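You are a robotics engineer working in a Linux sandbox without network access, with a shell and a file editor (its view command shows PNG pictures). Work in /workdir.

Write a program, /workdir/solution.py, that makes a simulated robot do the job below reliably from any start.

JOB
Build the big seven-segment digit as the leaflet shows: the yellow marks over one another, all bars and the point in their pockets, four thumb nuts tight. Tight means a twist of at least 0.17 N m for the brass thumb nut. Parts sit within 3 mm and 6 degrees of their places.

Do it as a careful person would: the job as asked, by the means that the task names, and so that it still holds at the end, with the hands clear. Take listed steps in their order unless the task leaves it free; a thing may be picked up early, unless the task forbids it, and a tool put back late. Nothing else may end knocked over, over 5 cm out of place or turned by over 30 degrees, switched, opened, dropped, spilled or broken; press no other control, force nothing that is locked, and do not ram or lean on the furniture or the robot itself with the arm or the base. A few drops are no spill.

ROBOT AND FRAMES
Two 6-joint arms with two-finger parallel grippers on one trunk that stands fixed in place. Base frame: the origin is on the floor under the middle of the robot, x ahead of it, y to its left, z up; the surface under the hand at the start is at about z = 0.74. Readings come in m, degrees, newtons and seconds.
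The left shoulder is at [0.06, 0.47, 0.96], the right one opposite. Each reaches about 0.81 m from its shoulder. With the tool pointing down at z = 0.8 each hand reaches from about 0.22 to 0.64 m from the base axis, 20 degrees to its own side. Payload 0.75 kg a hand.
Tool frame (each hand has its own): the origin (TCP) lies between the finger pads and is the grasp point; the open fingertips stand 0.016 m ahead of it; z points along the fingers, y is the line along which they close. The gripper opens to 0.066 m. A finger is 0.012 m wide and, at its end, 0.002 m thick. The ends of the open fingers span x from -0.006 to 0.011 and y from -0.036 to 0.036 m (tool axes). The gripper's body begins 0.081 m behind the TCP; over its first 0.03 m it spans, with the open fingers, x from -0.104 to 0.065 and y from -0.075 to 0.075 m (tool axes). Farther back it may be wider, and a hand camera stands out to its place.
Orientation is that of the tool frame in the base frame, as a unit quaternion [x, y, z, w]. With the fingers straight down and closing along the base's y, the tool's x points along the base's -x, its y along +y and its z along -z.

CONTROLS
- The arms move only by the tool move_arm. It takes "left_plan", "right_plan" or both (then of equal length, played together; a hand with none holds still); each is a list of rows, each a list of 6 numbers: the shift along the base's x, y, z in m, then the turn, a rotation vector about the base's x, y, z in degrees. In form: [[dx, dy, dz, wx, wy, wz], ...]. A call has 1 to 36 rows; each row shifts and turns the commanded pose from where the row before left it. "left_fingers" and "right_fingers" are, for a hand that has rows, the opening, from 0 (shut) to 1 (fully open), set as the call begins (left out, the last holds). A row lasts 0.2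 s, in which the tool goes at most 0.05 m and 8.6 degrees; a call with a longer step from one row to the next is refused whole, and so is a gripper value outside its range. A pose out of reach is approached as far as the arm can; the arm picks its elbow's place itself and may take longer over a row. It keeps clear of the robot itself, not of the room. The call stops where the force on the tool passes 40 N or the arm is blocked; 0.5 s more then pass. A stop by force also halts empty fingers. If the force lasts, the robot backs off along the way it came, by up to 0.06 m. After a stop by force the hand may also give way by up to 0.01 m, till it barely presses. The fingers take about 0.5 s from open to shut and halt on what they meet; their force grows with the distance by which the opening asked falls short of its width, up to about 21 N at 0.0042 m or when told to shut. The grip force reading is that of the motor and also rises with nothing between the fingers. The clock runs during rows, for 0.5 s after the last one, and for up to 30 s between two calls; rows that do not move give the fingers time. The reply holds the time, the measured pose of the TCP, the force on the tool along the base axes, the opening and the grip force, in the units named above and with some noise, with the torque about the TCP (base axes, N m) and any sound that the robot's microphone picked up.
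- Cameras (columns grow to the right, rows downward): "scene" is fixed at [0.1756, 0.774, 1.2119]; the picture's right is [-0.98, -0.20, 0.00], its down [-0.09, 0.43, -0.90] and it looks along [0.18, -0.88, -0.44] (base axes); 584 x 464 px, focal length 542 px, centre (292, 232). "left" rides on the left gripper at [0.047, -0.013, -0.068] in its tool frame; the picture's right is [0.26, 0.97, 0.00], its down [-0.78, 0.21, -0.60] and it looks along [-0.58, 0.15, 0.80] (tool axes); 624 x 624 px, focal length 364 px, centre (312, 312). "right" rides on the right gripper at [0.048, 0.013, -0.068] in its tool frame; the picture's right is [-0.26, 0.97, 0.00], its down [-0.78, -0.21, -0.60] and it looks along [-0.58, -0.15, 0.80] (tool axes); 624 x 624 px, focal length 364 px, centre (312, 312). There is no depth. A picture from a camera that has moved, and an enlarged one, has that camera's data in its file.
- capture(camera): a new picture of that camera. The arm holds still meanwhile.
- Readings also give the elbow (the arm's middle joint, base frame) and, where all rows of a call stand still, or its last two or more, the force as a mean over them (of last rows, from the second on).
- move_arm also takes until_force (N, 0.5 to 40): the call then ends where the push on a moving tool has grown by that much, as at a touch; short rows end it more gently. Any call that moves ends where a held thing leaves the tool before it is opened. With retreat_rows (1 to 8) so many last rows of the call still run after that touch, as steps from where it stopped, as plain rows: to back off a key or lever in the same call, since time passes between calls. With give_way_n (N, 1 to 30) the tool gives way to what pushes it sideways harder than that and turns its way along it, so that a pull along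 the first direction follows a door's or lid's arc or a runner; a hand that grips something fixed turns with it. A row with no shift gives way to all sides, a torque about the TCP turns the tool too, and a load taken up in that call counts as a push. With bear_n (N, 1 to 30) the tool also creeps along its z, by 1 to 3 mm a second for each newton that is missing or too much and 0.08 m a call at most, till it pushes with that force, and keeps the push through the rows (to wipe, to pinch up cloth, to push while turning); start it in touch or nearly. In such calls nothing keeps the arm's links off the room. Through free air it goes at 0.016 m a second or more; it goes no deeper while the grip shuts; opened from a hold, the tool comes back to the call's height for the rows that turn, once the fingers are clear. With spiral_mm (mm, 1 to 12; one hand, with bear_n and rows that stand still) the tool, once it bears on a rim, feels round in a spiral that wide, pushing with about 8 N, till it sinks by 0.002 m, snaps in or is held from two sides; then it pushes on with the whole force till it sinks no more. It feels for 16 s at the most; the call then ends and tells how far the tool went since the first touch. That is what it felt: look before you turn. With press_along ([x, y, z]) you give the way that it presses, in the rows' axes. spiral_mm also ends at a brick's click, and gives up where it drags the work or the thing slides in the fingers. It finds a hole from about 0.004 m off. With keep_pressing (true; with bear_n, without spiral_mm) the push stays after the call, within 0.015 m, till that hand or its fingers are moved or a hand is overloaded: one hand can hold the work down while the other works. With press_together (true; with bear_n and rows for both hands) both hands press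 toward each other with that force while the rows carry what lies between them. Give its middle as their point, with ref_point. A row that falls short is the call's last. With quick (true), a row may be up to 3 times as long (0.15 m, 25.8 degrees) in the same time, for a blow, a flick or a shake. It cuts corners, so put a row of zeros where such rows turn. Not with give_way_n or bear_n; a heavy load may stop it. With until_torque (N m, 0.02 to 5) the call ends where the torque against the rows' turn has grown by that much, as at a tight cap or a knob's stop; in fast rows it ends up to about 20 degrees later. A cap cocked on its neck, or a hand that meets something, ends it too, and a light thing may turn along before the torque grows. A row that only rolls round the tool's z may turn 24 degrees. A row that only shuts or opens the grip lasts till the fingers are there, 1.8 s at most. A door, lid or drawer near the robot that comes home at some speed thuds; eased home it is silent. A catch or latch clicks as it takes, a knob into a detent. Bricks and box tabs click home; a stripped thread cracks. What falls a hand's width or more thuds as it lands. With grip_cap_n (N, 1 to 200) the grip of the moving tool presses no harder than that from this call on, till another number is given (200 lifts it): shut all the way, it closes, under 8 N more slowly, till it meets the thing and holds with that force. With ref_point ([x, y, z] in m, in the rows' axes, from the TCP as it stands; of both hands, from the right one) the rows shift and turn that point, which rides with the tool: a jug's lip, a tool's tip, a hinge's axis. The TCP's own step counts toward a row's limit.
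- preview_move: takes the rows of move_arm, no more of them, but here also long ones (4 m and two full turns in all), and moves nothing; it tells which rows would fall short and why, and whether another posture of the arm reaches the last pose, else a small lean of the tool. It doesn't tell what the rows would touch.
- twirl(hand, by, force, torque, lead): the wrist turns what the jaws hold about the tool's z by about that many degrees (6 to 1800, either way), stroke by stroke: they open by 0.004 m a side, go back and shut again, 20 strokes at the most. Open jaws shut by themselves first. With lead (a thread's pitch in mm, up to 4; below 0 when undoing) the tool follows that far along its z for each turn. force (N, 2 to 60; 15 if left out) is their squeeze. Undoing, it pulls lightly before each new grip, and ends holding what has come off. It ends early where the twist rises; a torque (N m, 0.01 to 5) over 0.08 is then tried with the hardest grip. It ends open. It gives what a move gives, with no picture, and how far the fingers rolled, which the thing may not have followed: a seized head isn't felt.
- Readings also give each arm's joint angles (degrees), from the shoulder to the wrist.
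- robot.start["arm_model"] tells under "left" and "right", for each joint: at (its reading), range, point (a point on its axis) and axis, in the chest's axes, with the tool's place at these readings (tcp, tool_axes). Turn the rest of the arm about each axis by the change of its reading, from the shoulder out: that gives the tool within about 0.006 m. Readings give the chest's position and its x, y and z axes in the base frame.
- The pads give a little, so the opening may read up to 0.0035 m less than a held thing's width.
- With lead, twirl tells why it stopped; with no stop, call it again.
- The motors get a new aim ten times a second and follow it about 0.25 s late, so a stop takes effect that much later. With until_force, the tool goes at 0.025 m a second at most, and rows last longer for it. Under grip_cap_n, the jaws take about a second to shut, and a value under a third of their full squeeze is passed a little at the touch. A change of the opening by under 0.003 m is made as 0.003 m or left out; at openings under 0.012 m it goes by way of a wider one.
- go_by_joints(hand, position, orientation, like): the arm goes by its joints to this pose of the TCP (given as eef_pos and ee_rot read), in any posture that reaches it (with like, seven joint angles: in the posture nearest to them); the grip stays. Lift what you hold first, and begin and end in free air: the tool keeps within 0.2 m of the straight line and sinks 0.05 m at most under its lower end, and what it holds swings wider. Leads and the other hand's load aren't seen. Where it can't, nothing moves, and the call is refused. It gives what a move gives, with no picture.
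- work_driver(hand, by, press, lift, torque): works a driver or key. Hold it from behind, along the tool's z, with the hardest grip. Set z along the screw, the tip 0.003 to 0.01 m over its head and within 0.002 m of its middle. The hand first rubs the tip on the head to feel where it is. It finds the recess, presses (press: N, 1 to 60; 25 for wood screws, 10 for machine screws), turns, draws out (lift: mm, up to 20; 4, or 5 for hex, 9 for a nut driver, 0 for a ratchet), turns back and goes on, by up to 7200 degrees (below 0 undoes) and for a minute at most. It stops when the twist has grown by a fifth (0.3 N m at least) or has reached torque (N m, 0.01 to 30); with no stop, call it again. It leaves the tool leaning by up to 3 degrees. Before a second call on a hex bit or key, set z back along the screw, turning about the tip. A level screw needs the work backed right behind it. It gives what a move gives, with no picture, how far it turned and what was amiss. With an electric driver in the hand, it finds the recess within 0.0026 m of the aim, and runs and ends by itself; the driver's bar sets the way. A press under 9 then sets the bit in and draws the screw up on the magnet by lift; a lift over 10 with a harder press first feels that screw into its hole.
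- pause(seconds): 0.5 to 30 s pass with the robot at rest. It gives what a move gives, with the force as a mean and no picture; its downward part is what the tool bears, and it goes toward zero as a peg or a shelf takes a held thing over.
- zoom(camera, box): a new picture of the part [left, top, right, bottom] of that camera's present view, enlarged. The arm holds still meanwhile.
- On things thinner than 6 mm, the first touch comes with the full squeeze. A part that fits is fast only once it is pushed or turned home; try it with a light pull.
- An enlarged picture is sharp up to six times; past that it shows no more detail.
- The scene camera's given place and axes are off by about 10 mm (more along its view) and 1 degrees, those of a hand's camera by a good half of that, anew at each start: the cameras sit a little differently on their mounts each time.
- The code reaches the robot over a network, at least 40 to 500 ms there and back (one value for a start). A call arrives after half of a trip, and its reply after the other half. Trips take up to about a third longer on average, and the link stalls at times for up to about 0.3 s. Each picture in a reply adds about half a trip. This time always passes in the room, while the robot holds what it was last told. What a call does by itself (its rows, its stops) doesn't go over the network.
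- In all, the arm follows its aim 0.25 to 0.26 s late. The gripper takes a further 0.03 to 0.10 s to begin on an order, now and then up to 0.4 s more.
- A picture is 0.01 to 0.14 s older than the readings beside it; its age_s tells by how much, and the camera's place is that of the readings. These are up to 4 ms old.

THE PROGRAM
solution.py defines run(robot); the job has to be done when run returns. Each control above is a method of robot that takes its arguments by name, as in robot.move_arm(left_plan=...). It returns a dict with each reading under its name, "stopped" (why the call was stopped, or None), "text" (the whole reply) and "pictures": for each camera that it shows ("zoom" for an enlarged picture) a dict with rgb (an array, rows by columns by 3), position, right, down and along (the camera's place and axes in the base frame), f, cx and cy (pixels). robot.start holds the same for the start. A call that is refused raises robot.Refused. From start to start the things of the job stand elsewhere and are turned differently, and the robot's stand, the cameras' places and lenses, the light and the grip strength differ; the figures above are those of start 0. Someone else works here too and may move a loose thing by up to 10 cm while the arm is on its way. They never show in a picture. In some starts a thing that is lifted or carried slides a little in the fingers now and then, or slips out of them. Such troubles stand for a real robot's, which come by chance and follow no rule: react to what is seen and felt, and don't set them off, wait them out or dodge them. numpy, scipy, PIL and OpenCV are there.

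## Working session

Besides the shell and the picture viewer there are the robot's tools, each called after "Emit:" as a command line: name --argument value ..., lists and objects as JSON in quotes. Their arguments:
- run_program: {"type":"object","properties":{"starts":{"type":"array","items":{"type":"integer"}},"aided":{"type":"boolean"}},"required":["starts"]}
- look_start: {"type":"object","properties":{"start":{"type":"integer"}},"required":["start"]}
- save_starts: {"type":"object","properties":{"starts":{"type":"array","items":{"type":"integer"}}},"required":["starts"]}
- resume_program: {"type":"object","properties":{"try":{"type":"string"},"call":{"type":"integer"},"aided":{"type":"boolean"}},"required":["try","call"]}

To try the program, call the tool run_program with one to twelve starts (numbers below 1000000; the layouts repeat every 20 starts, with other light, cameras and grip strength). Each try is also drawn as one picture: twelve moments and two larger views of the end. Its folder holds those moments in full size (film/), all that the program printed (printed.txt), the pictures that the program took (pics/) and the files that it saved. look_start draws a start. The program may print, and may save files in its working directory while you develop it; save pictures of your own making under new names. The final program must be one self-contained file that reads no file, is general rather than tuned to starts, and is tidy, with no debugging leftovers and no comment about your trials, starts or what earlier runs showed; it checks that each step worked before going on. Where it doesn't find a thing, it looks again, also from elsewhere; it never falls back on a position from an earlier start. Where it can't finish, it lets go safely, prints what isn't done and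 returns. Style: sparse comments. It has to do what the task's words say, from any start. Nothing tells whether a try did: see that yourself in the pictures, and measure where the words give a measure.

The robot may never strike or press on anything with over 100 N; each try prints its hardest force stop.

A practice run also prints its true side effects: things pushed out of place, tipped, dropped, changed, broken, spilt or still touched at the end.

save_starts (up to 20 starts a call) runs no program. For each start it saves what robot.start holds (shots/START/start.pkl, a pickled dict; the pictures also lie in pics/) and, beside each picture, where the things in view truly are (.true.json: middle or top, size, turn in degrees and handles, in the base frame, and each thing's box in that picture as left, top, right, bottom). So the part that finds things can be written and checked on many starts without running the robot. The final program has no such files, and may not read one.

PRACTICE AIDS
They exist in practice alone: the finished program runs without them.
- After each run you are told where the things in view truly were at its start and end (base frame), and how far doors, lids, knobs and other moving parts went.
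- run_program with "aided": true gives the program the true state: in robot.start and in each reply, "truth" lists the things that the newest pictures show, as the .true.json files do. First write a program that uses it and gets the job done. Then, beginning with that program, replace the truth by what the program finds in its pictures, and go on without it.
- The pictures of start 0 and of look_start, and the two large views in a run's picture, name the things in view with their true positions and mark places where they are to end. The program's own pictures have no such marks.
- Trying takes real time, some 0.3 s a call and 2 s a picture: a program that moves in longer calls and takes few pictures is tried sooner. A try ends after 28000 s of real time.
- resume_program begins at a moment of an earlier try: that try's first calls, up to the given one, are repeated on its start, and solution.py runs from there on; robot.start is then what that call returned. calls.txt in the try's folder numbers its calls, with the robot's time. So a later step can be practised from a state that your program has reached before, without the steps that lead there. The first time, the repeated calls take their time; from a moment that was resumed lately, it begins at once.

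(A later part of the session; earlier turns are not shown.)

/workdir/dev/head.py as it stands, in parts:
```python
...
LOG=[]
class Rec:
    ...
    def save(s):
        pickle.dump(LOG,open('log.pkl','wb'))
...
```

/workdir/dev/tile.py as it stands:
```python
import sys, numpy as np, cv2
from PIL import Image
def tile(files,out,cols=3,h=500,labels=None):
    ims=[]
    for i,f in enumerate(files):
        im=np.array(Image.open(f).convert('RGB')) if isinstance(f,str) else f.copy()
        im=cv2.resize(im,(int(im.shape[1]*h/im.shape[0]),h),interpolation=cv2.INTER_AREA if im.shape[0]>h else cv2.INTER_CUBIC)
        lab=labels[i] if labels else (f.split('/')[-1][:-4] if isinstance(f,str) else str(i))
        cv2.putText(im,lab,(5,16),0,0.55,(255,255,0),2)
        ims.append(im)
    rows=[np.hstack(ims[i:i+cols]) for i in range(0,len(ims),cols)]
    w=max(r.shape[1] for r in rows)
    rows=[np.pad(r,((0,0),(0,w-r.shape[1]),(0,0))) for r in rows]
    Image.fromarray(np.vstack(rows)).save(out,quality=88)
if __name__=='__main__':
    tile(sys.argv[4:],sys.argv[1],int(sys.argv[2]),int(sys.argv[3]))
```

View /workdir/view/a.jpg

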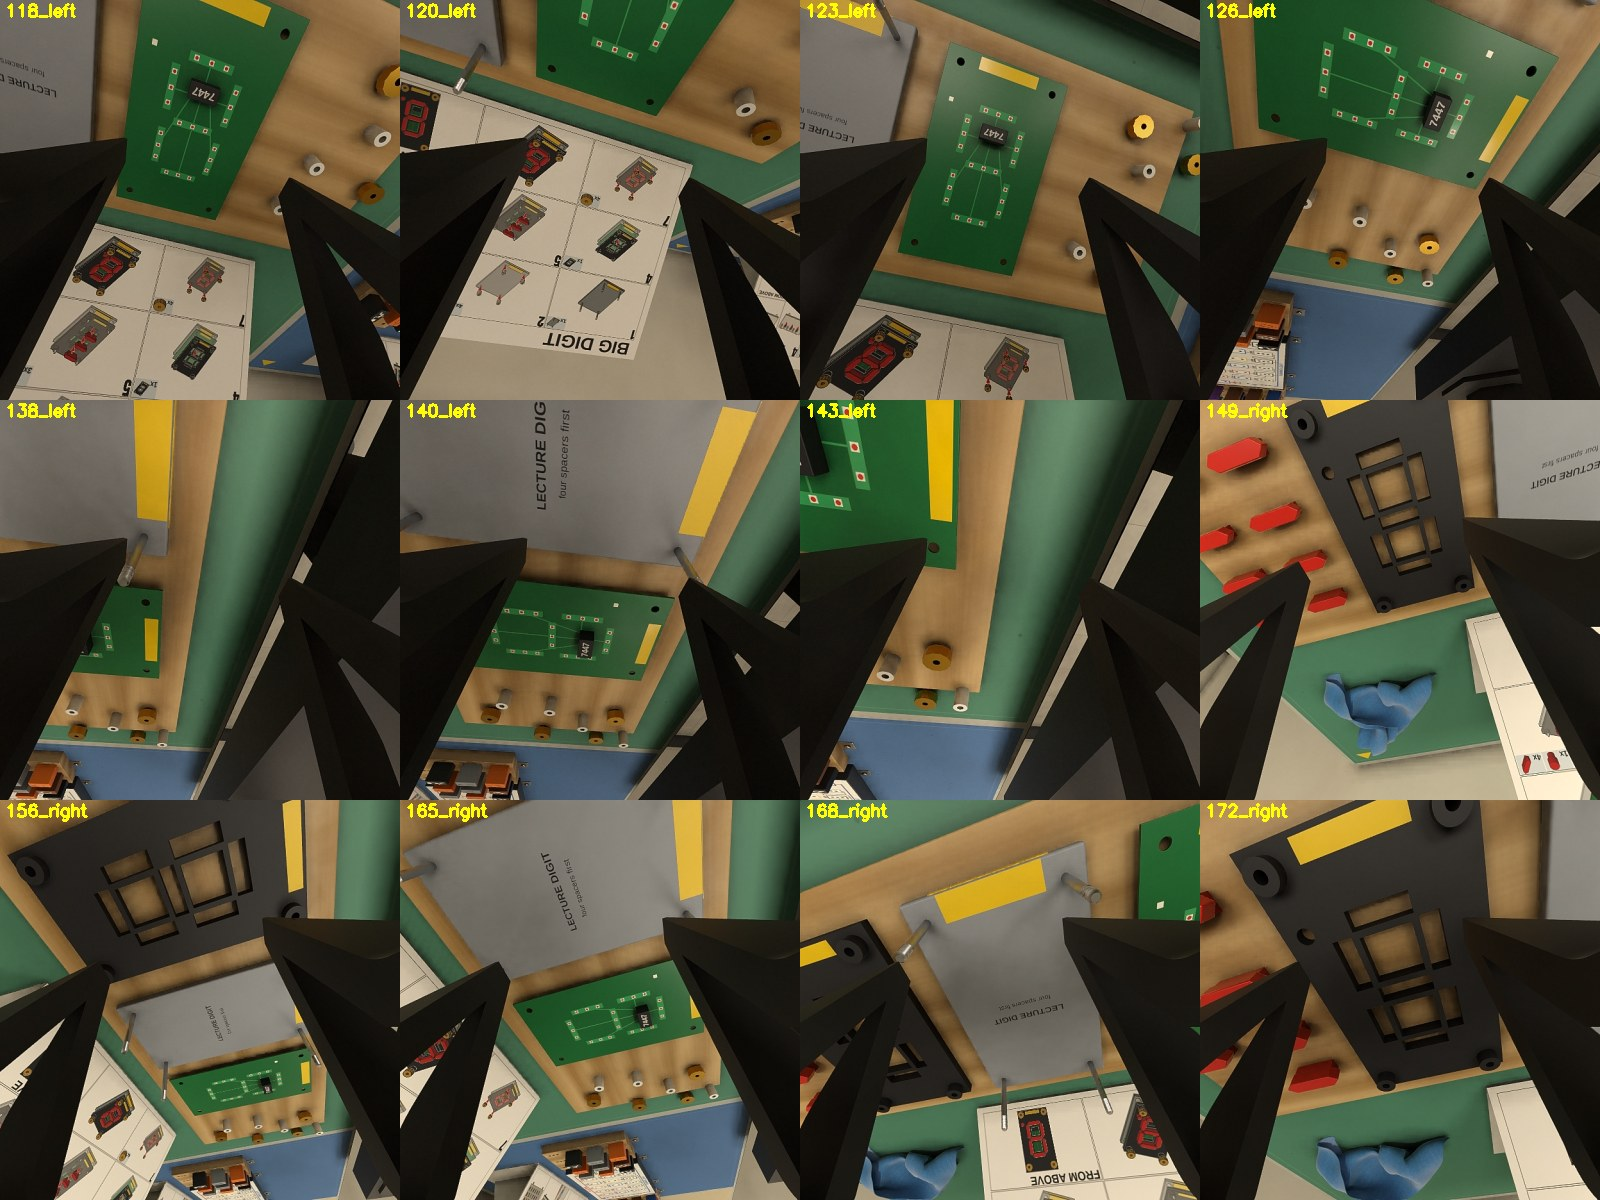

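```bash
cd /workdir; python3 - <<'E'
import pickle, numpy as np
np.set_printoptions(suppress=True,linewidth=200,precision=1)
L=pickle.load(open('runs/004_start0/log.pkl','rb'))
for i,(n,kw,r) in enumerate(L):
    if i>101 and 'cmd' in r:
        s=r['cmd'][0]
        print(i,r['time'],r['cmd'][1]*1000,(np.array(r[s+'_eef_pos'])-r['cmd'][1])*1000,r[s+'_joint angles'],r['stopped'])
for i in (110,112):
    print([l for l in L[i][2]['text'].split('\n') if not l.startswith(('left_','right_','chest'))])
E
```

```text
102 86.7 [360.  75. 920.] [-2.9  2.8 -3.2] [52.8, 30.2, 0.0, 73.8, 0.2, 76.4, 52.5] None
104 88.8 [400.  75. 920.] [-0.5  2.9 -7.2] [58.4, 25.9, 0.0, 87.0, -30.7, 54.9, 72.8] None
106 91.8 [400.  75. 920.] [-2.2  1.4  0.9] [41.8, 60.9, 0.0, 21.5, 22.8, 118.9, 49.6] None
108 95.8 [380.  75. 900.] [-0.5  2.2 -6.7] [51.4, 35.2, 0.0, 70.0, -1.2, 76.3, 141.5] None
110 102.1 [380.  75. 900.] [-3.3  2.9  0.6] [50.6, 34.7, 0.0, 69.3, 1.4, 77.9, -39.6] None
112 105.9 [330. -30. 900.] [0.5 4.1 0. ] [61.3, 49.3, 0.0, 42.8, 0.2, 88.3, 61.3] None
114 107.1 [330. -80. 900.] [ 0.5 27.4 -2.2] [62.6, 64.7, 0.0, 13.0, 0.1, 102.7, 62.6] None
116 108.3 [380. -80. 900.] [-48.7  27.   -1.9] [62.6, 65.0, 0.0, 12.4, 0.1, 102.8, 52.3] None
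118 112.0 [300. -80. 860.] [-45.   30.9 -11.5] [69.9, 49.8, 0.0, 51.8, -1.3, 80.4, 149.7] None
120 113.6 [440. -80. 860.] [-89.1  32.1  -3.1] [61.2, 67.5, 0.0, 15.4, -1.4, 98.1, 141.0] None
122 116.2 [340.  75. 830.] [-88.2  31.   -1.2] [62.9, 24.1, 0.0, 103.1, -1.5, 54.2, 143.5] None
124 118.2 [360.  75. 920.] [-93.1  33.5  -7.2] [60.9, 17.4, 0.0, 95.3, -1.5, 69.2, 141.2] None
126 120.7 [ 300.  300. 1000.] [-88.6  25.5   7.1] [44.8, -28.0, 0.0, 126.8, -1.2, 80.8, 124.8] None
127 123.1 [ 360. -235.  920.] [-1.7 -3.5  0.5] [37.8, 9.2, 0.0, 105.6, 0.0, 65.5, 37.9] None
129 125.3 [ 400. -235.  920.] [ 0.7 -2.3 -3.1] [44.0, 5.0, 0.0, 117.9, -32.7, 40.0, 65.9] None
131 128.2 [ 400. -235.  920.] [-2.8 -1.   0.2] [28.2, 32.0, 0.0, 75.4, 13.9, 99.3, 27.4] None
133 132.1 [ 380. -235.  900.] [-0.2 -3.1 -4.1] [35.5, 15.2, 0.0, 102.3, 1.1, 64.5, -54.7] None
135 138.5 [ 380. -235.  900.] [-2.5 -4.  -1.3] [36.5, 14.2, 0.0, 103.2, -1.0, 64.0, 126.7] None
137 142.2 [ 330. -130.  900.] [ 0.4 -5.4 -0.6] [51.2, 19.7, 0.0, 94.6, -0.2, 65.9, 51.8] None
139 143.8 [330. -80. 900.] [ 0.8 -5.2 -0.4] [55.0, 26.9, 0.0, 82.9, -0.2, 70.4, 54.8] None
141 147.6 [380. -80. 900.] [-4.  -1.4 -1.4] [50.5, 33.5, 0.0, 71.7, 0.9, 75.9, -39.8] None
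143 151.3 [300. -80. 860.] [ 0.  -5.1 -8.1] [58.1, 28.2, 0.0, 90.5, -0.1, 62.3, 58.2] None
145 153.5 [440. -80. 860.] [-4.4 -3.  -2.9] [45.9, 44.0, 0.0, 61.0, -0.1, 75.4, 46.1] None
147 156.0 [ 340. -235.  830.] [-3.9  1.9 -2. ] [40.6, 16.9, 0.0, 115.4, 0.1, 48.4, 40.5] None
149 158.0 [ 360. -235.  920.] [-5.2  1.  -5.8] [38.6, 10.2, 0.0, 105.6, 0.2, 65.4, 38.6] None
['time: 102.1', "left joints allow a turn about the tool's z of: [130.0, -210.0]"]
['time: 105.9', "left joints allow a turn about the tool's z of: [230.0, -110.0]"]
```

```bash
cd /workdir
cat > dev/geo.py <<'E'
import json, numpy as np, cv2
from PIL import Image
def load(path):
    d=json.load(open(path[:-4]+'.json')); d['rgb']=np.array(Image.open(path).convert('RGB')); return d
def K(d): return np.array([[d['f'],0,d['cx']-.5],[0,d['f'],d['cy']-.5],[0,0,1]])
def pnp(d,X,uv):
    ok,r,t=cv2.solvePnP(np.array(X,float),np.array(uv,float),K(d),None,flags=cv2.SOLVEPNP_IPPE)
    r,t=cv2.solvePnPRefineLM(np.array(X,float),np.array(uv,float),K(d),None,r,t)
    return cv2.Rodrigues(r)[0],t.ravel()
def rect(d,R,t,z,x0,x1,y0,y1,s=5000,grid=0.01,gain=1):
    xs=np.arange(x0,x1,1/s); ys=np.arange(y0,y1,1/s)
    X,Y=np.meshgrid(xs,ys); P=np.stack([X,Y,X*0+z],-1)@R.T+t
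    u=P[...,0]/P[...,2]*d['f']+d['cx']-.5; v=P[...,1]/P[...,2]*d['f']+d['cy']-.5
    im=cv2.remap(d['rgb'],u.astype('f4'),v.astype('f4'),cv2.INTER_CUBIC)
    im=np.clip(im*float(gain),0,255).astype('u1')
    for g in np.arange(np.ceil(x0/grid),x1/grid):
        for h in np.arange(np.ceil(y0/grid),y1/grid):
            cv2.drawMarker(im,(int(round((g*grid-x0)*s)),int(round((h*grid-y0)*s))),(0,255,255),0,5 if g and h else 11,1)
        cv2.putText(im,f'{g*grid*1000:.0f}',(int((g*grid-x0)*s)-10,12),0,.4,(255,255,255),1)
    for h in np.arange(np.ceil(y0/grid),y1/grid):
        cv2.putText(im,f'{h*grid*1000:.0f}',(0,int((h*grid-y0)*s)+4),0,.4,(255,255,255),1)
    return im
E
python3 - <<'E'
import sys; sys.path.insert(0,'dev')
from geo import *
k=624/560
d=load('runs/003_start0/pics/013_zoom.png')
uv=[((1423-1264)*k,16*k),((1737-1264)*k,127*k),((1560-1264)*k,544*k),((1324-1264)*k,487*k)]
X=[(-.106,-.062,0),(-.106,.062,0),(.106,.062,0),(.106,-.062,0)]
R,t=pnp(d,X,uv); print(-R.T@t+[.385,.075,.759],d['position'])
a=rect(d,R,t,0,-.115,.115,-.07,.07,s=5000)
d=load('runs/003_start0/pics/015_zoom.png')
uv=[((651-560)*k,(657-560)*k),((1034-560)*k,(1039-560)*k),((818-560)*k,(1097-560)*k),((946-560)*k,(549-560)*k)]
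X=[(-.106,-.062,0),(.106,.062,0),(.106,-.062,0),(-.106,.062,0)]
R,t=pnp(d,X,uv); print(-R.T@t+[.385,-.235,.759],d['position'])
b=rect(d,R,t,0,-.115,.115,-.07,.07,s=5000,gain=2)
Image.fromarray(np.vstack([a,b])).save('view/a.jpg',quality=90)
E
```

```text
[0.23819674 0.03340166 1.11188501] [0.2371, 0.0393, 1.1116]
[ 0.30746065 -0.2172833   1.12956634] [0.3016, -0.2175, 1.1247]
```

View /workdir/view/a.jpg

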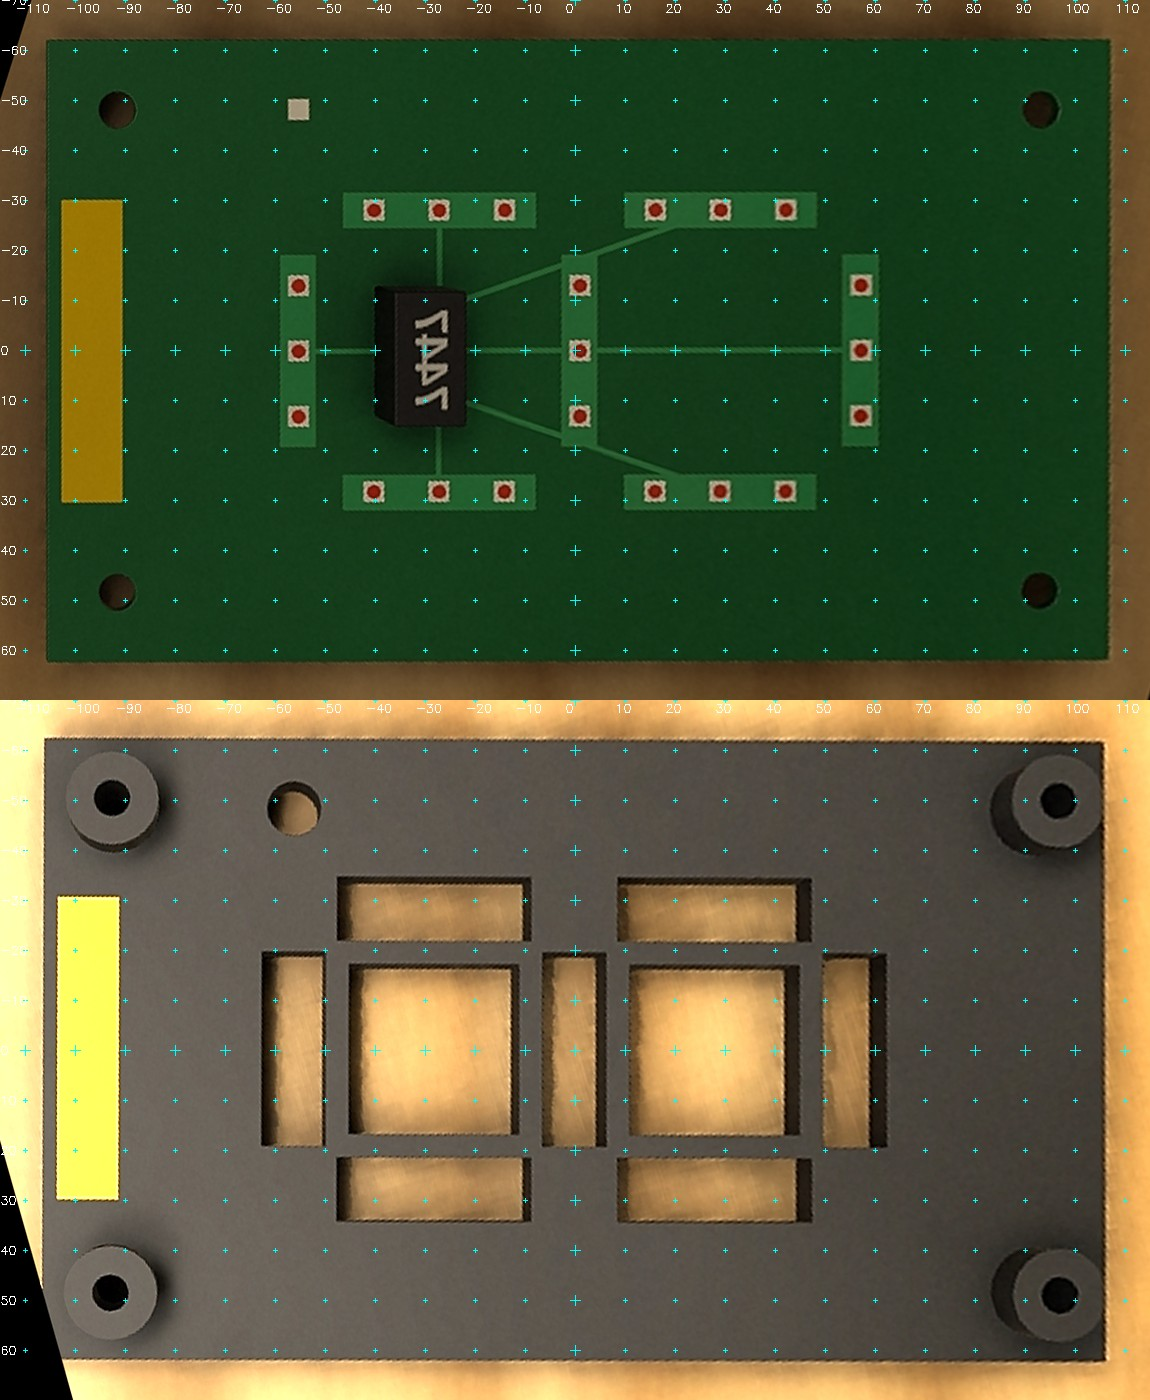

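```bash
cd /workdir; mkdir -p src; cat > src/a_base.py <<'E'
"""Builds the big seven-segment digit with two soft arms, guided by the hand cameras."""
import itertools

import cv2
import numpy as np
from scipy.spatial.transform import Rotation

MM = 0.001
EX, EY, EZ = np.eye(3)


def unit(v):
    v = np.asarray(v, float)
    return v / np.maximum(np.linalg.norm(v, axis=-1, keepdims=True), 1e-12)


def norm(v):
    return float(np.linalg.norm(v))


def rot(vector):
    return cv2.Rodrigues(np.asarray(vector, float))[0]


def turn(axis, degrees):
    return rot(unit(axis) * np.radians(degrees))


def rotvec(matrix):
    return Rotation.from_matrix(matrix[:3, :3]).as_rotvec()


def frame(position=(0, 0, 0), rotation=None):
    pose = np.eye(4)
    pose[:3, 3] = position
    if rotation is not None:
        pose[:3, :3] = rotation
    return pose


def inv(pose):
    return frame(-pose[:3, :3].T @ pose[:3, 3], pose[:3, :3].T)


def apply(pose, points):
    return np.asarray(points, float) @ pose[:3, :3].T + pose[:3, 3]


def moved(pose, shift):
    return frame(pose[:3, 3] + shift, pose[:3, :3])


def nudged(pose, step):
    """The pose shifted by step[:3] and turned about its own origin by step[3:], in the outer axes."""
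    return frame(pose[:3, 3] + step[:3], rot(step[3:]) @ pose[:3, :3])


def gap(goal, pose):
    return np.r_[goal[:3, 3] - pose[:3, 3], rotvec(goal[:3, :3] @ pose[:3, :3].T)]


def angle(a, b):
    return float(np.degrees(np.arccos(np.clip(unit(a) @ unit(b), -1, 1))))


def yaw_of(pose):
    return float(np.degrees(np.arctan2(pose[1, 0], pose[0, 0])))


def wrap(degrees, period=360):
    return (degrees + period / 2) % period - period / 2


def aligning(a, b):
    """The smallest rotation that takes direction a to direction b."""
    axis = np.cross(a, b)
    return turn(axis, angle(a, b)) if norm(axis) > 1e-9 else np.eye(3)


E
cat > dev/edge0.py <<'E'
exec(open('/workdir/src/a_base.py').read())
from geo import load
LUMA=np.array([.4,.4,.2]); ANY=np.zeros(3); YEL=np.array([.7,.5,-.6])
def poly(pts,z,W,step=2*MM,tag='',trim=0.7*MM):
    pts=np.array(pts,float); out=[]
    c=pts.mean(0)
    for k,(a,b) in enumerate(zip(pts,np.roll(pts,-1,0))):
        L=norm(b-a); t=(b-a)/L; o=np.array([t[1],-t[0]]); o*=np.sign(o@(a-c))
        n=max(2,int(L/step))
        for s in np.linspace(trim,L-trim,n): out.append((np.r_[a+t*s,z],np.r_[t,0],np.r_[o,0],W,f'{tag}{k}'))
    return out
def rectm(x0,x1,y0,y1,z,W,tag,**k): return poly(np.array([(x0,y0),(x1,y0),(x1,y1),(x0,y1)])*MM,z*MM,W,tag=tag,**k)
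def circ(x,y,z,r,W,tag,n=16):
    return [(np.array([x+r*np.cos(a),y+r*np.sin(a),z])*MM,np.array([-np.sin(a),np.cos(a),0]),np.array([np.cos(a),np.sin(a),0]),W,tag) for a in np.arange(n)*2*np.pi/n]
def pack(l): return [np.array([e[i] for e in l]) for i in range(5)]
SEG=[(-56,0,1),(0,0,1),(56,0,1),(-28,-28,0),(-28,28,0),(28,-28,0),(28,28,0)]
def board():
    l=rectm(-106,106,-62,62,0,ANY,'out',step=4*MM)+rectm(-103.25,-90.75,-30,30,0,YEL,'yel')
    for x,y,c in SEG:
        a,b=(3.5,19) if c else (19,3.5)
        l+=rectm(x-a,x+a,y-b,y+b,0,LUMA,f'pad{c}',step=3*MM)
    for x in (-92,92):
        for y in (-48,48): l+=circ(x,y,0,3.7,ANY,'hole',8)
    return pack(l)
def refl():
    l=rectm(-106,106,-62,62,0,ANY,'out',step=4*MM)+rectm(-103.25,-90.75,-30,30,0,YEL,'yel')
    for x,y,c in SEG:
        a,b=(6.25,19.25) if c else (19.25,6.25)
        l+=rectm(x-a,x+a,y-b,y+b,0,ANY,f'poc{c}',step=3*MM)
    for x in (-28,28): l+=rectm(x-17,x+17,-17,17,0,ANY,'win',step=3*MM)
    l+=circ(-56,-48,0,5.25,ANY,'dp')
    return pack(l)
def proj(d,X): return X[...,:2]/X[...,2:]*d['f']+[d['cx']-.5,d['cy']-.5]
def fit(d,M,T,sched=(12,6,3,2,1.5,1.2),mask=None,search=0):
    im=np.sqrt(d['rgb'].astype('f4')/255); H,Wd=im.shape[:2]
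    P,Tn,O,W,tag=M
    for it,sig in enumerate(sched):
        X=apply(T,P); uv=proj(d,X)
        t=unit(proj(d,X+Tn@T[:3,:3].T*1e-4)-uv); n=np.c_[t[:,1],-t[:,0]]
        o=(proj(d,X+O@T[:3,:3].T*1e-4)-uv); sc=(o*n).sum(1)/1e-4; n*=np.sign(sc)[:,None]; sc=abs(sc)
        ok=(X[:,2]>.02)&(uv>4).all(1)&(uv[:,0]<Wd-5)&(uv[:,1]<H-5)
        if mask is not None: ok[ok]&=~mask[uv[ok,1].astype(int),uv[ok,0].astype(int)]
        s=np.arange(-2.5*sig-3,2.5*sig+3.01,.5)
        g=0
        for a in (-1.5,0,1.5):
            q=(uv[:,None]+n[:,None]*s[None,:,None]+t[:,None]*a).astype('f4')
            g=g+cv2.remap(im,q[...,0],q[...,1],cv2.INTER_LINEAR,borderMode=cv2.BORDER_REPLICATE)/3
        g=cv2.GaussianBlur(g,(7,1),1.2); dg=np.gradient(g,axis=1)*2
        r=np.where((W==0).all(1)[:,None],np.linalg.norm(dg,axis=2),-(dg*W[:,None]).sum(2))
        pk=(r>np.roll(r,1,1))&(r>=np.roll(r,-1,1))&(r>.006); pk[:,:2]=pk[:,-2:]=False
        scs=pk*np.minimum(r,.04)*np.exp(-.5*(s/sig)**2); k=scs.argmax(1); i=np.arange(len(k)); ok&=scs[i,k]>1e-4
        k=np.clip(k,1,len(s)-2); a,b,c=r[i,k-1],r[i,k],r[i,k+1]
        e=s[k]+.5*.5*(a-c)/np.minimum(a-2*b+c,-1e-9)*ok
        A=np.c_[n*d['f']/X[:,2:],-(n*X[:,:2]).sum(1)*d['f']/X[:,2]**2]
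        J=np.c_[A,np.cross(X-T[:3,3],A)]; dx=np.zeros(6)
        for _ in range(8):
            res=e-J@dx; w=ok/(1+(res/(sig*.3))**2)
            dx=np.linalg.solve(J.T@(J*w[:,None])+np.eye(6)*1e1,J.T@(w*e))
        T=nudged(T,dx)
    res=e-J@dx
    return T,res,ok,sc,uv
def campose(d): 
    u,_,v=np.linalg.svd(np.array([d['right'],d['down'],d['along']]).T); return frame(d['position'],u@v)
def shift_search(d,M,T,R=50,mask=None):
    im=cv2.GaussianBlur(np.sqrt(d['rgb'].astype('f4')/255),(0,0),2.0)
    gx=cv2.Sobel(im,-1,1,0)/8; gy=cv2.Sobel(im,-1,0,1)/8
    P,Tn,O,W,tag=M; best=(-1,)
    for roll in np.arange(-6,6.1,1.5):
        T1=frame((0,0,0),turn(EZ,roll))@T
        X=apply(T1,P); uv=proj(d,X); t=unit(proj(d,X+Tn@T1[:3,:3].T*1e-4)-uv); n=np.c_[t[:,1],-t[:,0]]
        D=np.array([(a,b) for a in range(-R,R+1,3) for b in range(-R,R+1,3)])
        q=(uv[None]+D[:,None]).astype('f4')
        g=cv2.remap(gx,q[...,0],q[...,1],0)*n[None,:,:1]+cv2.remap(gy,q[...,0],q[...,1],0)*n[None,:,1:]
        sc=np.minimum(np.linalg.norm(g,axis=2),.012).sum(1); k=sc.argmax()
        if sc[k]>best[0]: best=(sc[k],frame((0,0,0),rot(np.array([-D[k][1],D[k][0],0])/d['f']*.85))@T1)
    return best[1]
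def draw(d,M,T,gain=1.5):
    im=np.clip(d['rgb']*gain,0,255).astype('u1')
    for u in proj(d,apply(T,M[0])): cv2.circle(im,(int(u[0]*16),int(u[1]*16)),12,(255,0,255),-1,cv2.LINE_AA,4)
    return im
E
cat > dev/m1.py <<'E'
from edge0 import *
import glob
from tile import tile
np.set_printoptions(suppress=True,linewidth=200,precision=2)
ims=[];labs=[]
for files,M,W in ((['003_start0/pics/013_zoom']+['004_start0/pics/%s_left'%n for n in (118,123,126)],board(),frame((.385,.075,.759))),
                  (['003_start0/pics/015_zoom']+['004_start0/pics/%s_right'%n for n in (149,156,172)],refl(),frame((.385,-.235,.761)))):
    acc={}
    for f in files:
        d=load('/workdir/runs/'+f+'.png'); C=campose(d)
        T=shift_search(d,M,inv(C)@W,R=90 if 'zoom' in f else 48)
        T,res,ok,sc,uv=fit(d,M,T,(12,12,8,6,4,3,2,2,1.5,1.5))
        Ct=W@inv(T); g=gap(Ct,C)
        print(f[-10:],ok.sum(),'med',np.median(abs(res[ok])).round(2),g[:3]*1000,np.degrees(g[3:]))
        for t in set(M[4]): acc.setdefault(t,[]).append(np.median((res/sc*1000)[ok&(M[4]==t)]) if (ok&(M[4]==t)).any() else np.nan)
        ims.append(draw(d,M,T))
    print('; '.join(f'{t} {np.array(acc[t])}' for t in sorted(acc)))
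tile(ims,'/workdir/view/a.jpg',4,400)
E
cd dev; python3 m1.py
```

```text
s/013_zoom 468 med 0.2 [-0.68 -8.95 -2.65] [0.02 0.11 2.89]
s/118_left 389 med 0.23 [ 0.42 -8.3  -2.26] [0.06 0.03 3.12]
s/123_left 468 med 0.21 [-0.02 -7.01 -2.2 ] [ 1.13 -0.01  2.55]
s/126_left 423 med 0.25 [ 5.56  0.62 -1.47] [-1.02  0.29  3.07]
hole [-0.08 -0.24 -0.18 -0.1 ]; out0 [-0.01 -0.09 -0.11  0.08]; out1 [-0.04 -0.03  0.01 -0.04]; out2 [-0.1  -0.11 -0.11 -0.16]; out3 [ 0.11 -0.06 -0.11 -0.23]; pad00 [0.05 0.09 0.1  0.02]; pad01 [0.36 0.42 0.28 0.33]; pad02 [0.19 0.15 0.17 0.19]; pad03 [0.05 0.05 0.16 0.18]; pad10 [0.19 0.26 0.24 0.17]; pad11 [0.13 0.17 0.07 0.12]; pad12 [0.09 0.02 0.1  0.12]; pad13 [0.06 0.03 0.13 0.17]; yel0 [0.29  nan 0.24 0.09]; yel1 [ 0.   -0.09 -0.15 -0.13]; yel2 [0.22 0.08 0.08 0.22]; yel3 [-0.02 -0.11 -0.08 -0.06]
s/015_zoom 561 med 0.18 [5.39 5.5  5.37] [ 1.93  0.16 -1.43]
/149_right 478 med 0.14 [5.98 6.28 5.41] [ 1.71 -0.05 -2.34]
/156_right 496 med 0.19 [-8.13  4.8   2.95] [ 2.9   0.25 -2.48]
/172_right 531 med 0.23 [6.23 6.04 5.49] [ 1.5  -0.22 -2.88]
dp [0.09 0.06  nan 0.09]; out0 [-0.02 -0.05 -0.01 -0.03]; out1 [-0.02 -0.02 -0.03  0.02]; out2 [ 0.03 -0.05 -0.03 -0.02]; out3 [-0.01 -0.04 -0.12 -0.01]; poc00 [0.1  0.08 0.13 0.13]; poc01 [0.15 0.13 0.17 0.11]; poc02 [0.08 0.23 0.14 0.16]; poc03 [0.15 0.11 0.13 0.09]; poc10 [0.11 0.1  0.14 0.15]; poc11 [0.16 0.16 0.14 0.13]; poc12 [ 0.14 -0.02  0.13  0.12]; poc13 [0.16 0.14 0.16 0.18]; win0 [-0.03 -0.02 -0.    0.01]; win1 [ 0.   -0.02  0.05 -0.04]; win2 [-0.03 -0.1  -0.01 -0.02]; win3 [ 0.07  0.05  0.01 -0.02]; yel0 [0.25 0.28 0.13 0.28]; yel1 [-0.06 -0.   -0.06 -0.08]; yel2 [0.23  nan 0.35 0.22]; yel3 [-0.07   nan -0.02 -0.06]
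```

View /workdir/view/a.jpg

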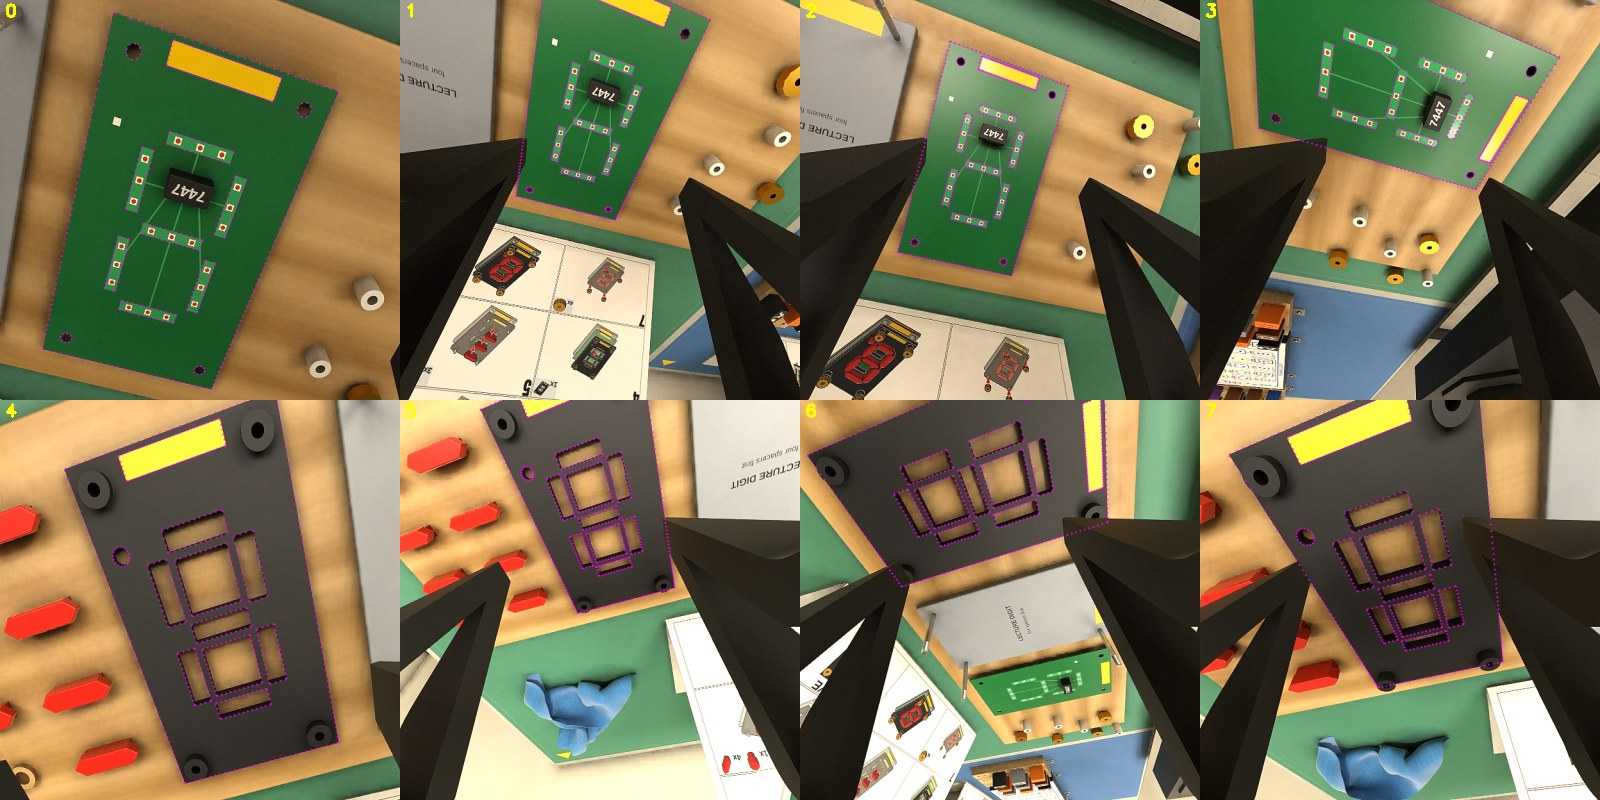

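```bash
cd /workdir
cat > dev/kin.py <<'E'
UPPER = np.array([0.05955, 0.3])
FOREARM, HAND = 0.3, 0.1998
LOW = np.radians([-175, -104, 2, -175, -105, -175])
HIGH = np.radians([175, 70, 178, 175, 126, 175])
class Kin:
    def __init__(s, side):
        s.sign = -1 if side == 'left' else 1
        s.shoulder = np.array([0.06, -0.47 * s.sign, 0.96])
        s.axes = np.array([EZ * s.sign, EY, EY, EZ * s.sign, EY, EZ * s.sign])
        s.links = np.array([[0,0,0],[UPPER[0],0,UPPER[1]],[0,0,FOREARM],[0,0,0],[0,0,0],[0,0,HAND]])
    def chain(s, q):
        p, R, ps, axes = s.shoulder, np.eye(3), [], []
        for a, l, x in zip(s.axes, s.links, q):
            ps.append(p); axes.append(R @ a)
            R = R @ rot(a * x); p = p + R @ l
        return frame(p, R), np.array(ps), np.array(axes)
    def fk(s, q): return s.chain(q)[0]
    def jac(s, q):
        T, ps, ax = s.chain(q)
        return np.c_[np.cross(ax, T[:3, 3] - ps), ax].T
    def ik(s, T):
        w = T[:3, 3] - HAND * T[:3, 2] - s.shoulder
        az, r, d, u = np.arctan2(w[1], w[0]), np.hypot(w[0], w[1]), norm(w), norm(UPPER)
        c = (d * d - u * u - FOREARM ** 2) / (2 * u * FOREARM)
        if abs(c) > 1: return None
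        bend, skew = np.arccos(c), np.arctan2(*UPPER)
        q2 = np.arctan2(r, w[2]) - np.arctan2(FOREARM * np.sin(bend), u + FOREARM * c) - skew
        q3 = bend + skew
        M = (rot(EZ * az) @ rot(EY * (q2 + q3))).T @ T[:3, :3]
        return np.array([az * s.sign, q2, q3, np.arctan2(M[1, 2], M[0, 2]) * s.sign, np.arccos(np.clip(M[2, 2], -1, 1)), np.arctan2(M[2, 1], -M[2, 0]) * s.sign])
    def read(s, r, side):
        q0 = np.radians(np.delete(r[side + '_joint angles'], 2))
        T = frame(r[side + '_eef_pos'], Rotation.from_quat(r[side + '_ee_rot']).as_matrix())
        F, ps, ax = s.chain(q0); J = s.jac(q0)
        Je = np.zeros((3, 6)); Je[:, :2] = np.cross(ax[:2], ps[2] - ps[:2]).T
        A = np.r_[np.eye(6) / 5e-4, J[:3] / 1e-4, J[3:] / 7e-4, Je / 1e-4]
        g = gap(T, F)
        b = np.r_[np.zeros(6), g[:3] / 1e-4, g[3:] / 7e-4, (r[side + '_elbow'] - ps[2]) / 1e-4]
        return q0 + np.linalg.lstsq(A, b, rcond=None)[0]
DOWNM=np.diag([-1.,1,-1])
def tool(p,yaw=0,pitch=0,roll=0): return frame(p,turn(EZ,yaw)@DOWNM@turn(EY,pitch)@turn(EX,roll))
class JArm:
    def __init__(s,robot,side):
        s.robot=robot; s.side=side; s.k=Kin(side); s.r=robot.start
        s.cmd=frame(s.r[side+'_eef_pos'],Rotation.from_quat(s.r[side+'_ee_rot']).as_matrix()); s.qc=s.k.ik(s.cmd)
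    def path(s,qs,**kw):
        rows=[]
        for q in qs:
            T=s.k.fk(q); g=gap(T,s.cmd); rows.append([float(x) for x in np.r_[g[:3],np.degrees(g[3:])]]); s.cmd=T; s.qc=q
        for i in range(0,len(rows),36):
            s.r=s.robot.move_arm(**{s.side+'_plan':rows[i:i+36]},**kw)
            LOG[-1][2]['qc']=np.array(qs[i:i+36]); LOG[-1][2]['side']=s.side
            if s.r['stopped']: print('STOP',s.r['stopped'])
        return s.r
    def line(s,q,n=None):
        m=np.abs(q-s.qc); n=n or int(np.ceil(max(np.degrees(m.sum())/8, norm(s.k.fk(q)[:3,3]-s.cmd[:3,3])/.03,.5)))
        return [s.qc+(q-s.qc)*(i+1)/n for i in range(n)]
    def go(s,T,n=None,still=0,**kw):
        q=s.k.ik(T) if T.shape==(4,4) else T
        assert q is not None and (q>LOW).all() and (q<HIGH).all(),(T,q)
        return s.path(s.line(q,n)+[q]*still,**kw)
    def q(s): return s.k.read(s.r,s.side)
E
cat > dev/mk.sh <<'E'
#!/bin/bash
cat src/a_base.py dev/head.py dev/kin.py $1 > solution.py
cat >> solution.py <<'F'
def run(robot):
    robot=Rec(robot)
    try: main(robot)
    finally: robot.save()
F
E
chmod +x dev/mk.sh
cat > dev/x2.py <<'E'
def main(robot):
    L=JArm(robot,'left'); R=JArm(robot,'right')
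    rng=np.random.default_rng(1)
    t=[x for x in robot.start['truth'] if 'board' in x['name']][0]['centre']
    for A,B,c,park in ((L,R,np.array([t[0],t[1],.76]),(.25,-.45,1.0)),(R,L,np.array([t[0],t[1]-.31,.76]),(.25,.45,1.0))):
        B.go(tool(park))
        A.go(tool(c+[-.03,0,.2]),still=1,**{A.side+'_fingers':1})
        q0=A.qc.copy()
        for j in range(6):
            for sg in (1,-1):
                d=np.eye(6)[j]*np.radians(4)*sg
                A.path([q0+d/2,q0+d,q0+d,q0+d*.66,q0+d*.33,q0,q0]); robot.capture(camera=A.side)
        n=0
        while n<18:
            T=tool((0,0,0),rng.uniform(-150,150),rng.uniform(-35,35))
            view=T[:3,:3]@unit([-.35,0,.93])
            if view[2]>-.6: continue
            T[:3,3]=c-view*rng.uniform(.12,.18)+rng.normal(0,.01,3)
            q=A.k.ik(T)
            if q is None or (q<LOW+.1).any() or (q>HIGH-.1).any() or T[2,3]<.88 or T[0,3]>c[0]+.04 or abs(q[3])>1.2 or q[4]<.3: continue
            A.go(T,still=1); robot.capture(camera=A.side); n+=1
        A.go(tool(c+[-.03,0,.2]))
E
dev/mk.sh dev/x2.py; cd dev; python3 - <<'E'
exec(open('/workdir/src/a_base.py').read()); exec(open('kin.py').read())
import pickle
L=pickle.load(open('../runs/004_start0/log.pkl','rb'))
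for side in('left','right'):
    k=Kin(side); e=[];f=[]
    for n,kw,r in L:
        q=k.read(r,side); e.append(k.fk(q)[:3,3]-r[side+'_eef_pos']); f.append(np.abs(k.ik(k.fk(q))-q).max())
    print(np.mean(e,0),np.std(e,0),max(f))
E
```

```text
Traceback (most recent call last):
  File "<stdin>", line 7, in <module>
  File "<string>", line 32, in read
KeyError: 'left_joint angles'
```

Emit:
run_program --starts '[0,9,1]' --aided true

```text
start 0: the program ran to its end; ended at 263 s after 128 calls; force stops 0; side effects: none; picture: runs/005_start0/film.png
truly, at the start (base frame, m): green lamp board middle [0.385, 0.075, 0.765], turned -90.0 degrees; black reflector middle [0.385, -0.235, 0.759], turned -90.0 degrees; red decimal point middle [0.452, -0.435, 0.76], turned 37.0 degrees; red segment bar middle [0.295, -0.345, 0.76], turned -90.0 degrees; red segment bar middle [0.295, -0.42, 0.76], turned -90.0 degrees; red segment bar middle [0.347, -0.345, 0.76], turned -90.0 degrees; red segment bar middle [0.347, -0.42, 0.76], turned -90.0 degrees; red segment bar middle [0.399, -0.345, 0.76], turned -90.0 degrees; red segment bar middle [0.399, -0.42, 0.76], turned -90.0 degrees; red segment bar middle [0.451, -0.345, 0.76], turned -90.0 degrees; white spacer middle [0.385, 0.21, 0.759], turned -107.0 degrees; white spacer middle [0.445, 0.201, 0.759], turned 56.0 degrees; white spacer middle [0.338, 0.251, 0.759], turned -104.0 degrees; white spacer middle [0.269, 0.297, 0.759], turned -108.0 degrees; brass thumb nut middle [0.293, 0.231, 0.756], turned 104.0 degrees; brass thumb nut middle [0.31, 0.321, 0.747], turned -73.0 degrees
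truly, at the end (base frame, m): green lamp board middle [0.385, 0.075, 0.765], turned -90.0 degrees; black reflector middle [0.385, -0.235, 0.759], turned -90.0 degrees; red segment bar middle [0.295, -0.345, 0.76], turned -90.0 degrees; red segment bar middle [0.295, -0.42, 0.76], turned -90.0 degrees; red segment bar middle [0.347, -0.345, 0.76], turned -90.0 degrees; red segment bar middle [0.347, -0.42, 0.76], turned -90.0 degrees; red segment bar middle [0.399, -0.345, 0.76], turned -90.0 degrees; red segment bar middle [0.399, -0.42, 0.76], turned -90.0 degrees; red segment bar middle [0.451, -0.345, 0.76], turned -90.0 degrees; white spacer middle [0.385, 0.21, 0.759], turned -107.0 degrees; white spacer middle [0.445, 0.201, 0.759], turned 56.0 degrees; white spacer middle [0.338, 0.251, 0.759], turned -104.0 degrees; white spacer middle [0.269, 0.297, 0.759], turned -108.0 degrees; brass thumb nut middle [0.293, 0.231, 0.756], turned 104.0 degrees; brass thumb nut middle [0.31, 0.321, 0.747], turned -73.0 degrees; brass thumb nut middle [0.397, 0.296, 0.756], turned 141.0 degrees

start 9: the program ran to its end; ended at 284 s after 131 calls; force stops 0; side effects: none; picture: runs/005_start9/film.png
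truly, at the start (base frame, m): green lamp board middle [0.435, 0.125, 0.765], turned -90.0 degrees; black reflector middle [0.435, -0.185, 0.759], turned -90.0 degrees; red decimal point middle [0.534, -0.388, 0.76], turned -64.0 degrees; red segment bar middle [0.345, -0.295, 0.76], turned -90.0 degrees; red segment bar middle [0.345, -0.37, 0.76], turned -90.0 degrees; red segment bar middle [0.397, -0.295, 0.76], turned -90.0 degrees; red segment bar middle [0.397, -0.37, 0.76], turned -90.0 degrees; red segment bar middle [0.449, -0.295, 0.76], turned -90.0 degrees; red segment bar middle [0.449, -0.37, 0.76], turned -90.0 degrees; red segment bar middle [0.501, -0.295, 0.76], turned -90.0 degrees; white spacer middle [0.366, 0.368, 0.747], turned 166.0 degrees; white spacer middle [0.45, 0.319, 0.759], turned -109.0 degrees; white spacer middle [0.395, 0.303, 0.759], turned -154.0 degrees; white spacer middle [0.519, 0.232, 0.759], turned 90.0 degrees; brass thumb nut middle [0.451, 0.271, 0.756], turned 36.0 degrees; brass thumb nut middle [0.347, 0.248, 0.756], turned -71.0 degrees
truly, at the end (base frame, m): green lamp board middle [0.435, 0.125, 0.765], turned -90.0 degrees; black reflector middle [0.435, -0.185, 0.759], turned -90.0 degrees; red decimal point middle [0.534, -0.388, 0.76], turned -64.0 degrees; red segment bar middle [0.345, -0.295, 0.76], turned -90.0 degrees; red segment bar middle [0.345, -0.37, 0.76], turned -90.0 degrees; red segment bar middle [0.397, -0.295, 0.76], turned -90.0 degrees; red segment bar middle [0.397, -0.37, 0.76], turned -90.0 degrees; red segment bar middle [0.449, -0.295, 0.76], turned -90.0 degrees; red segment bar middle [0.449, -0.37, 0.76], turned -90.0 degrees; red segment bar middle [0.501, -0.295, 0.76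], turned -90.0 degrees; white spacer middle [0.366, 0.368, 0.747], turned 166.0 degrees; white spacer middle [0.45, 0.319, 0.759], turned -109.0 degrees; white spacer middle [0.395, 0.303, 0.759], turned -154.0 degrees; white spacer middle [0.519, 0.232, 0.759], turned 90.0 degrees; brass thumb nut middle [0.451, 0.271, 0.756], turned 36.0 degrees; brass thumb nut middle [0.347, 0.248, 0.756], turned -71.0 degrees

start 1: the program ran to its end; ended at 294 s after 130 calls; force stops 0; side effects: none; picture: runs/005_start1/film.png
truly, at the start (base frame, m): green lamp board middle [0.385, 0.175, 0.765], turned -90.0 degrees; black reflector middle [0.385, -0.135, 0.759], turned -90.0 degrees; red decimal point middle [0.482, -0.258, 0.76], turned -120.0 degrees; red segment bar middle [0.295, -0.245, 0.76], turned -90.0 degrees; red segment bar middle [0.298, -0.305, 0.76], turned -175.0 degrees; red segment bar middle [0.481, -0.322, 0.76], turned 130.0 degrees; red segment bar middle [0.347, -0.32, 0.76], turned -90.0 degrees; red segment bar middle [0.399, -0.245, 0.76], turned -90.0 degrees; red segment bar middle [0.413, -0.309, 0.76], turned -6.0 degrees; red segment bar middle [0.451, -0.245, 0.76], turned -90.0 degrees; white spacer middle [0.301, 0.27, 0.759], turned 46.0 degrees; white spacer middle [0.322, 0.422, 0.747], turned 164.0 degrees; white spacer middle [0.352, 0.418, 0.75], turned 82.0 degrees; white spacer middle [0.469, 0.282, 0.759], turned 90.0 degrees; brass thumb nut middle [0.301, 0.35, 0.756], turned 90.0 degrees; brass thumb nut middle [0.344, 0.289, 0.756], turned -95.0 degrees
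truly, at the end (base frame, m): green lamp board middle [0.385, 0.175, 0.765], turned -90.0 degrees; black reflector middle [0.385, -0.135, 0.759], turned -90.0 degrees; red decimal point middle [0.482, -0.258, 0.76], turned -120.0 degrees; red segment bar middle [0.295, -0.245, 0.76], turned -90.0 degrees; red segment bar middle [0.298, -0.305, 0.76], turned -175.0 degrees; red segment bar middle [0.481, -0.322, 0.76], turned 130.0 degrees; red segment bar middle [0.347, -0.32, 0.76], turned -90.0 degrees; red segment bar middle [0.399, -0.245, 0.76], turned -90.0 degrees; red segment bar middle [0.413, -0.309, 0.76], turned -6.0 degrees; red segment bar middle [0.451, -0.245, 0.76], turned -90.0 degrees; white spacer middle [0.301, 0.27, 0.759], turned 46.0 degrees; white spacer middle [0.322, 0.422, 0.747], turned 164.0 degrees; white spacer middle [0.352, 0.418, 0.75], turned 82.0 degrees; white spacer middle [0.469, 0.282, 0.759], turned 90.0 degrees; brass thumb nut middle [0.301, 0.35, 0.756], turned 90.0 degrees; brass thumb nut middle [0.344, 0.289, 0.756], turned -95.0 degrees
```

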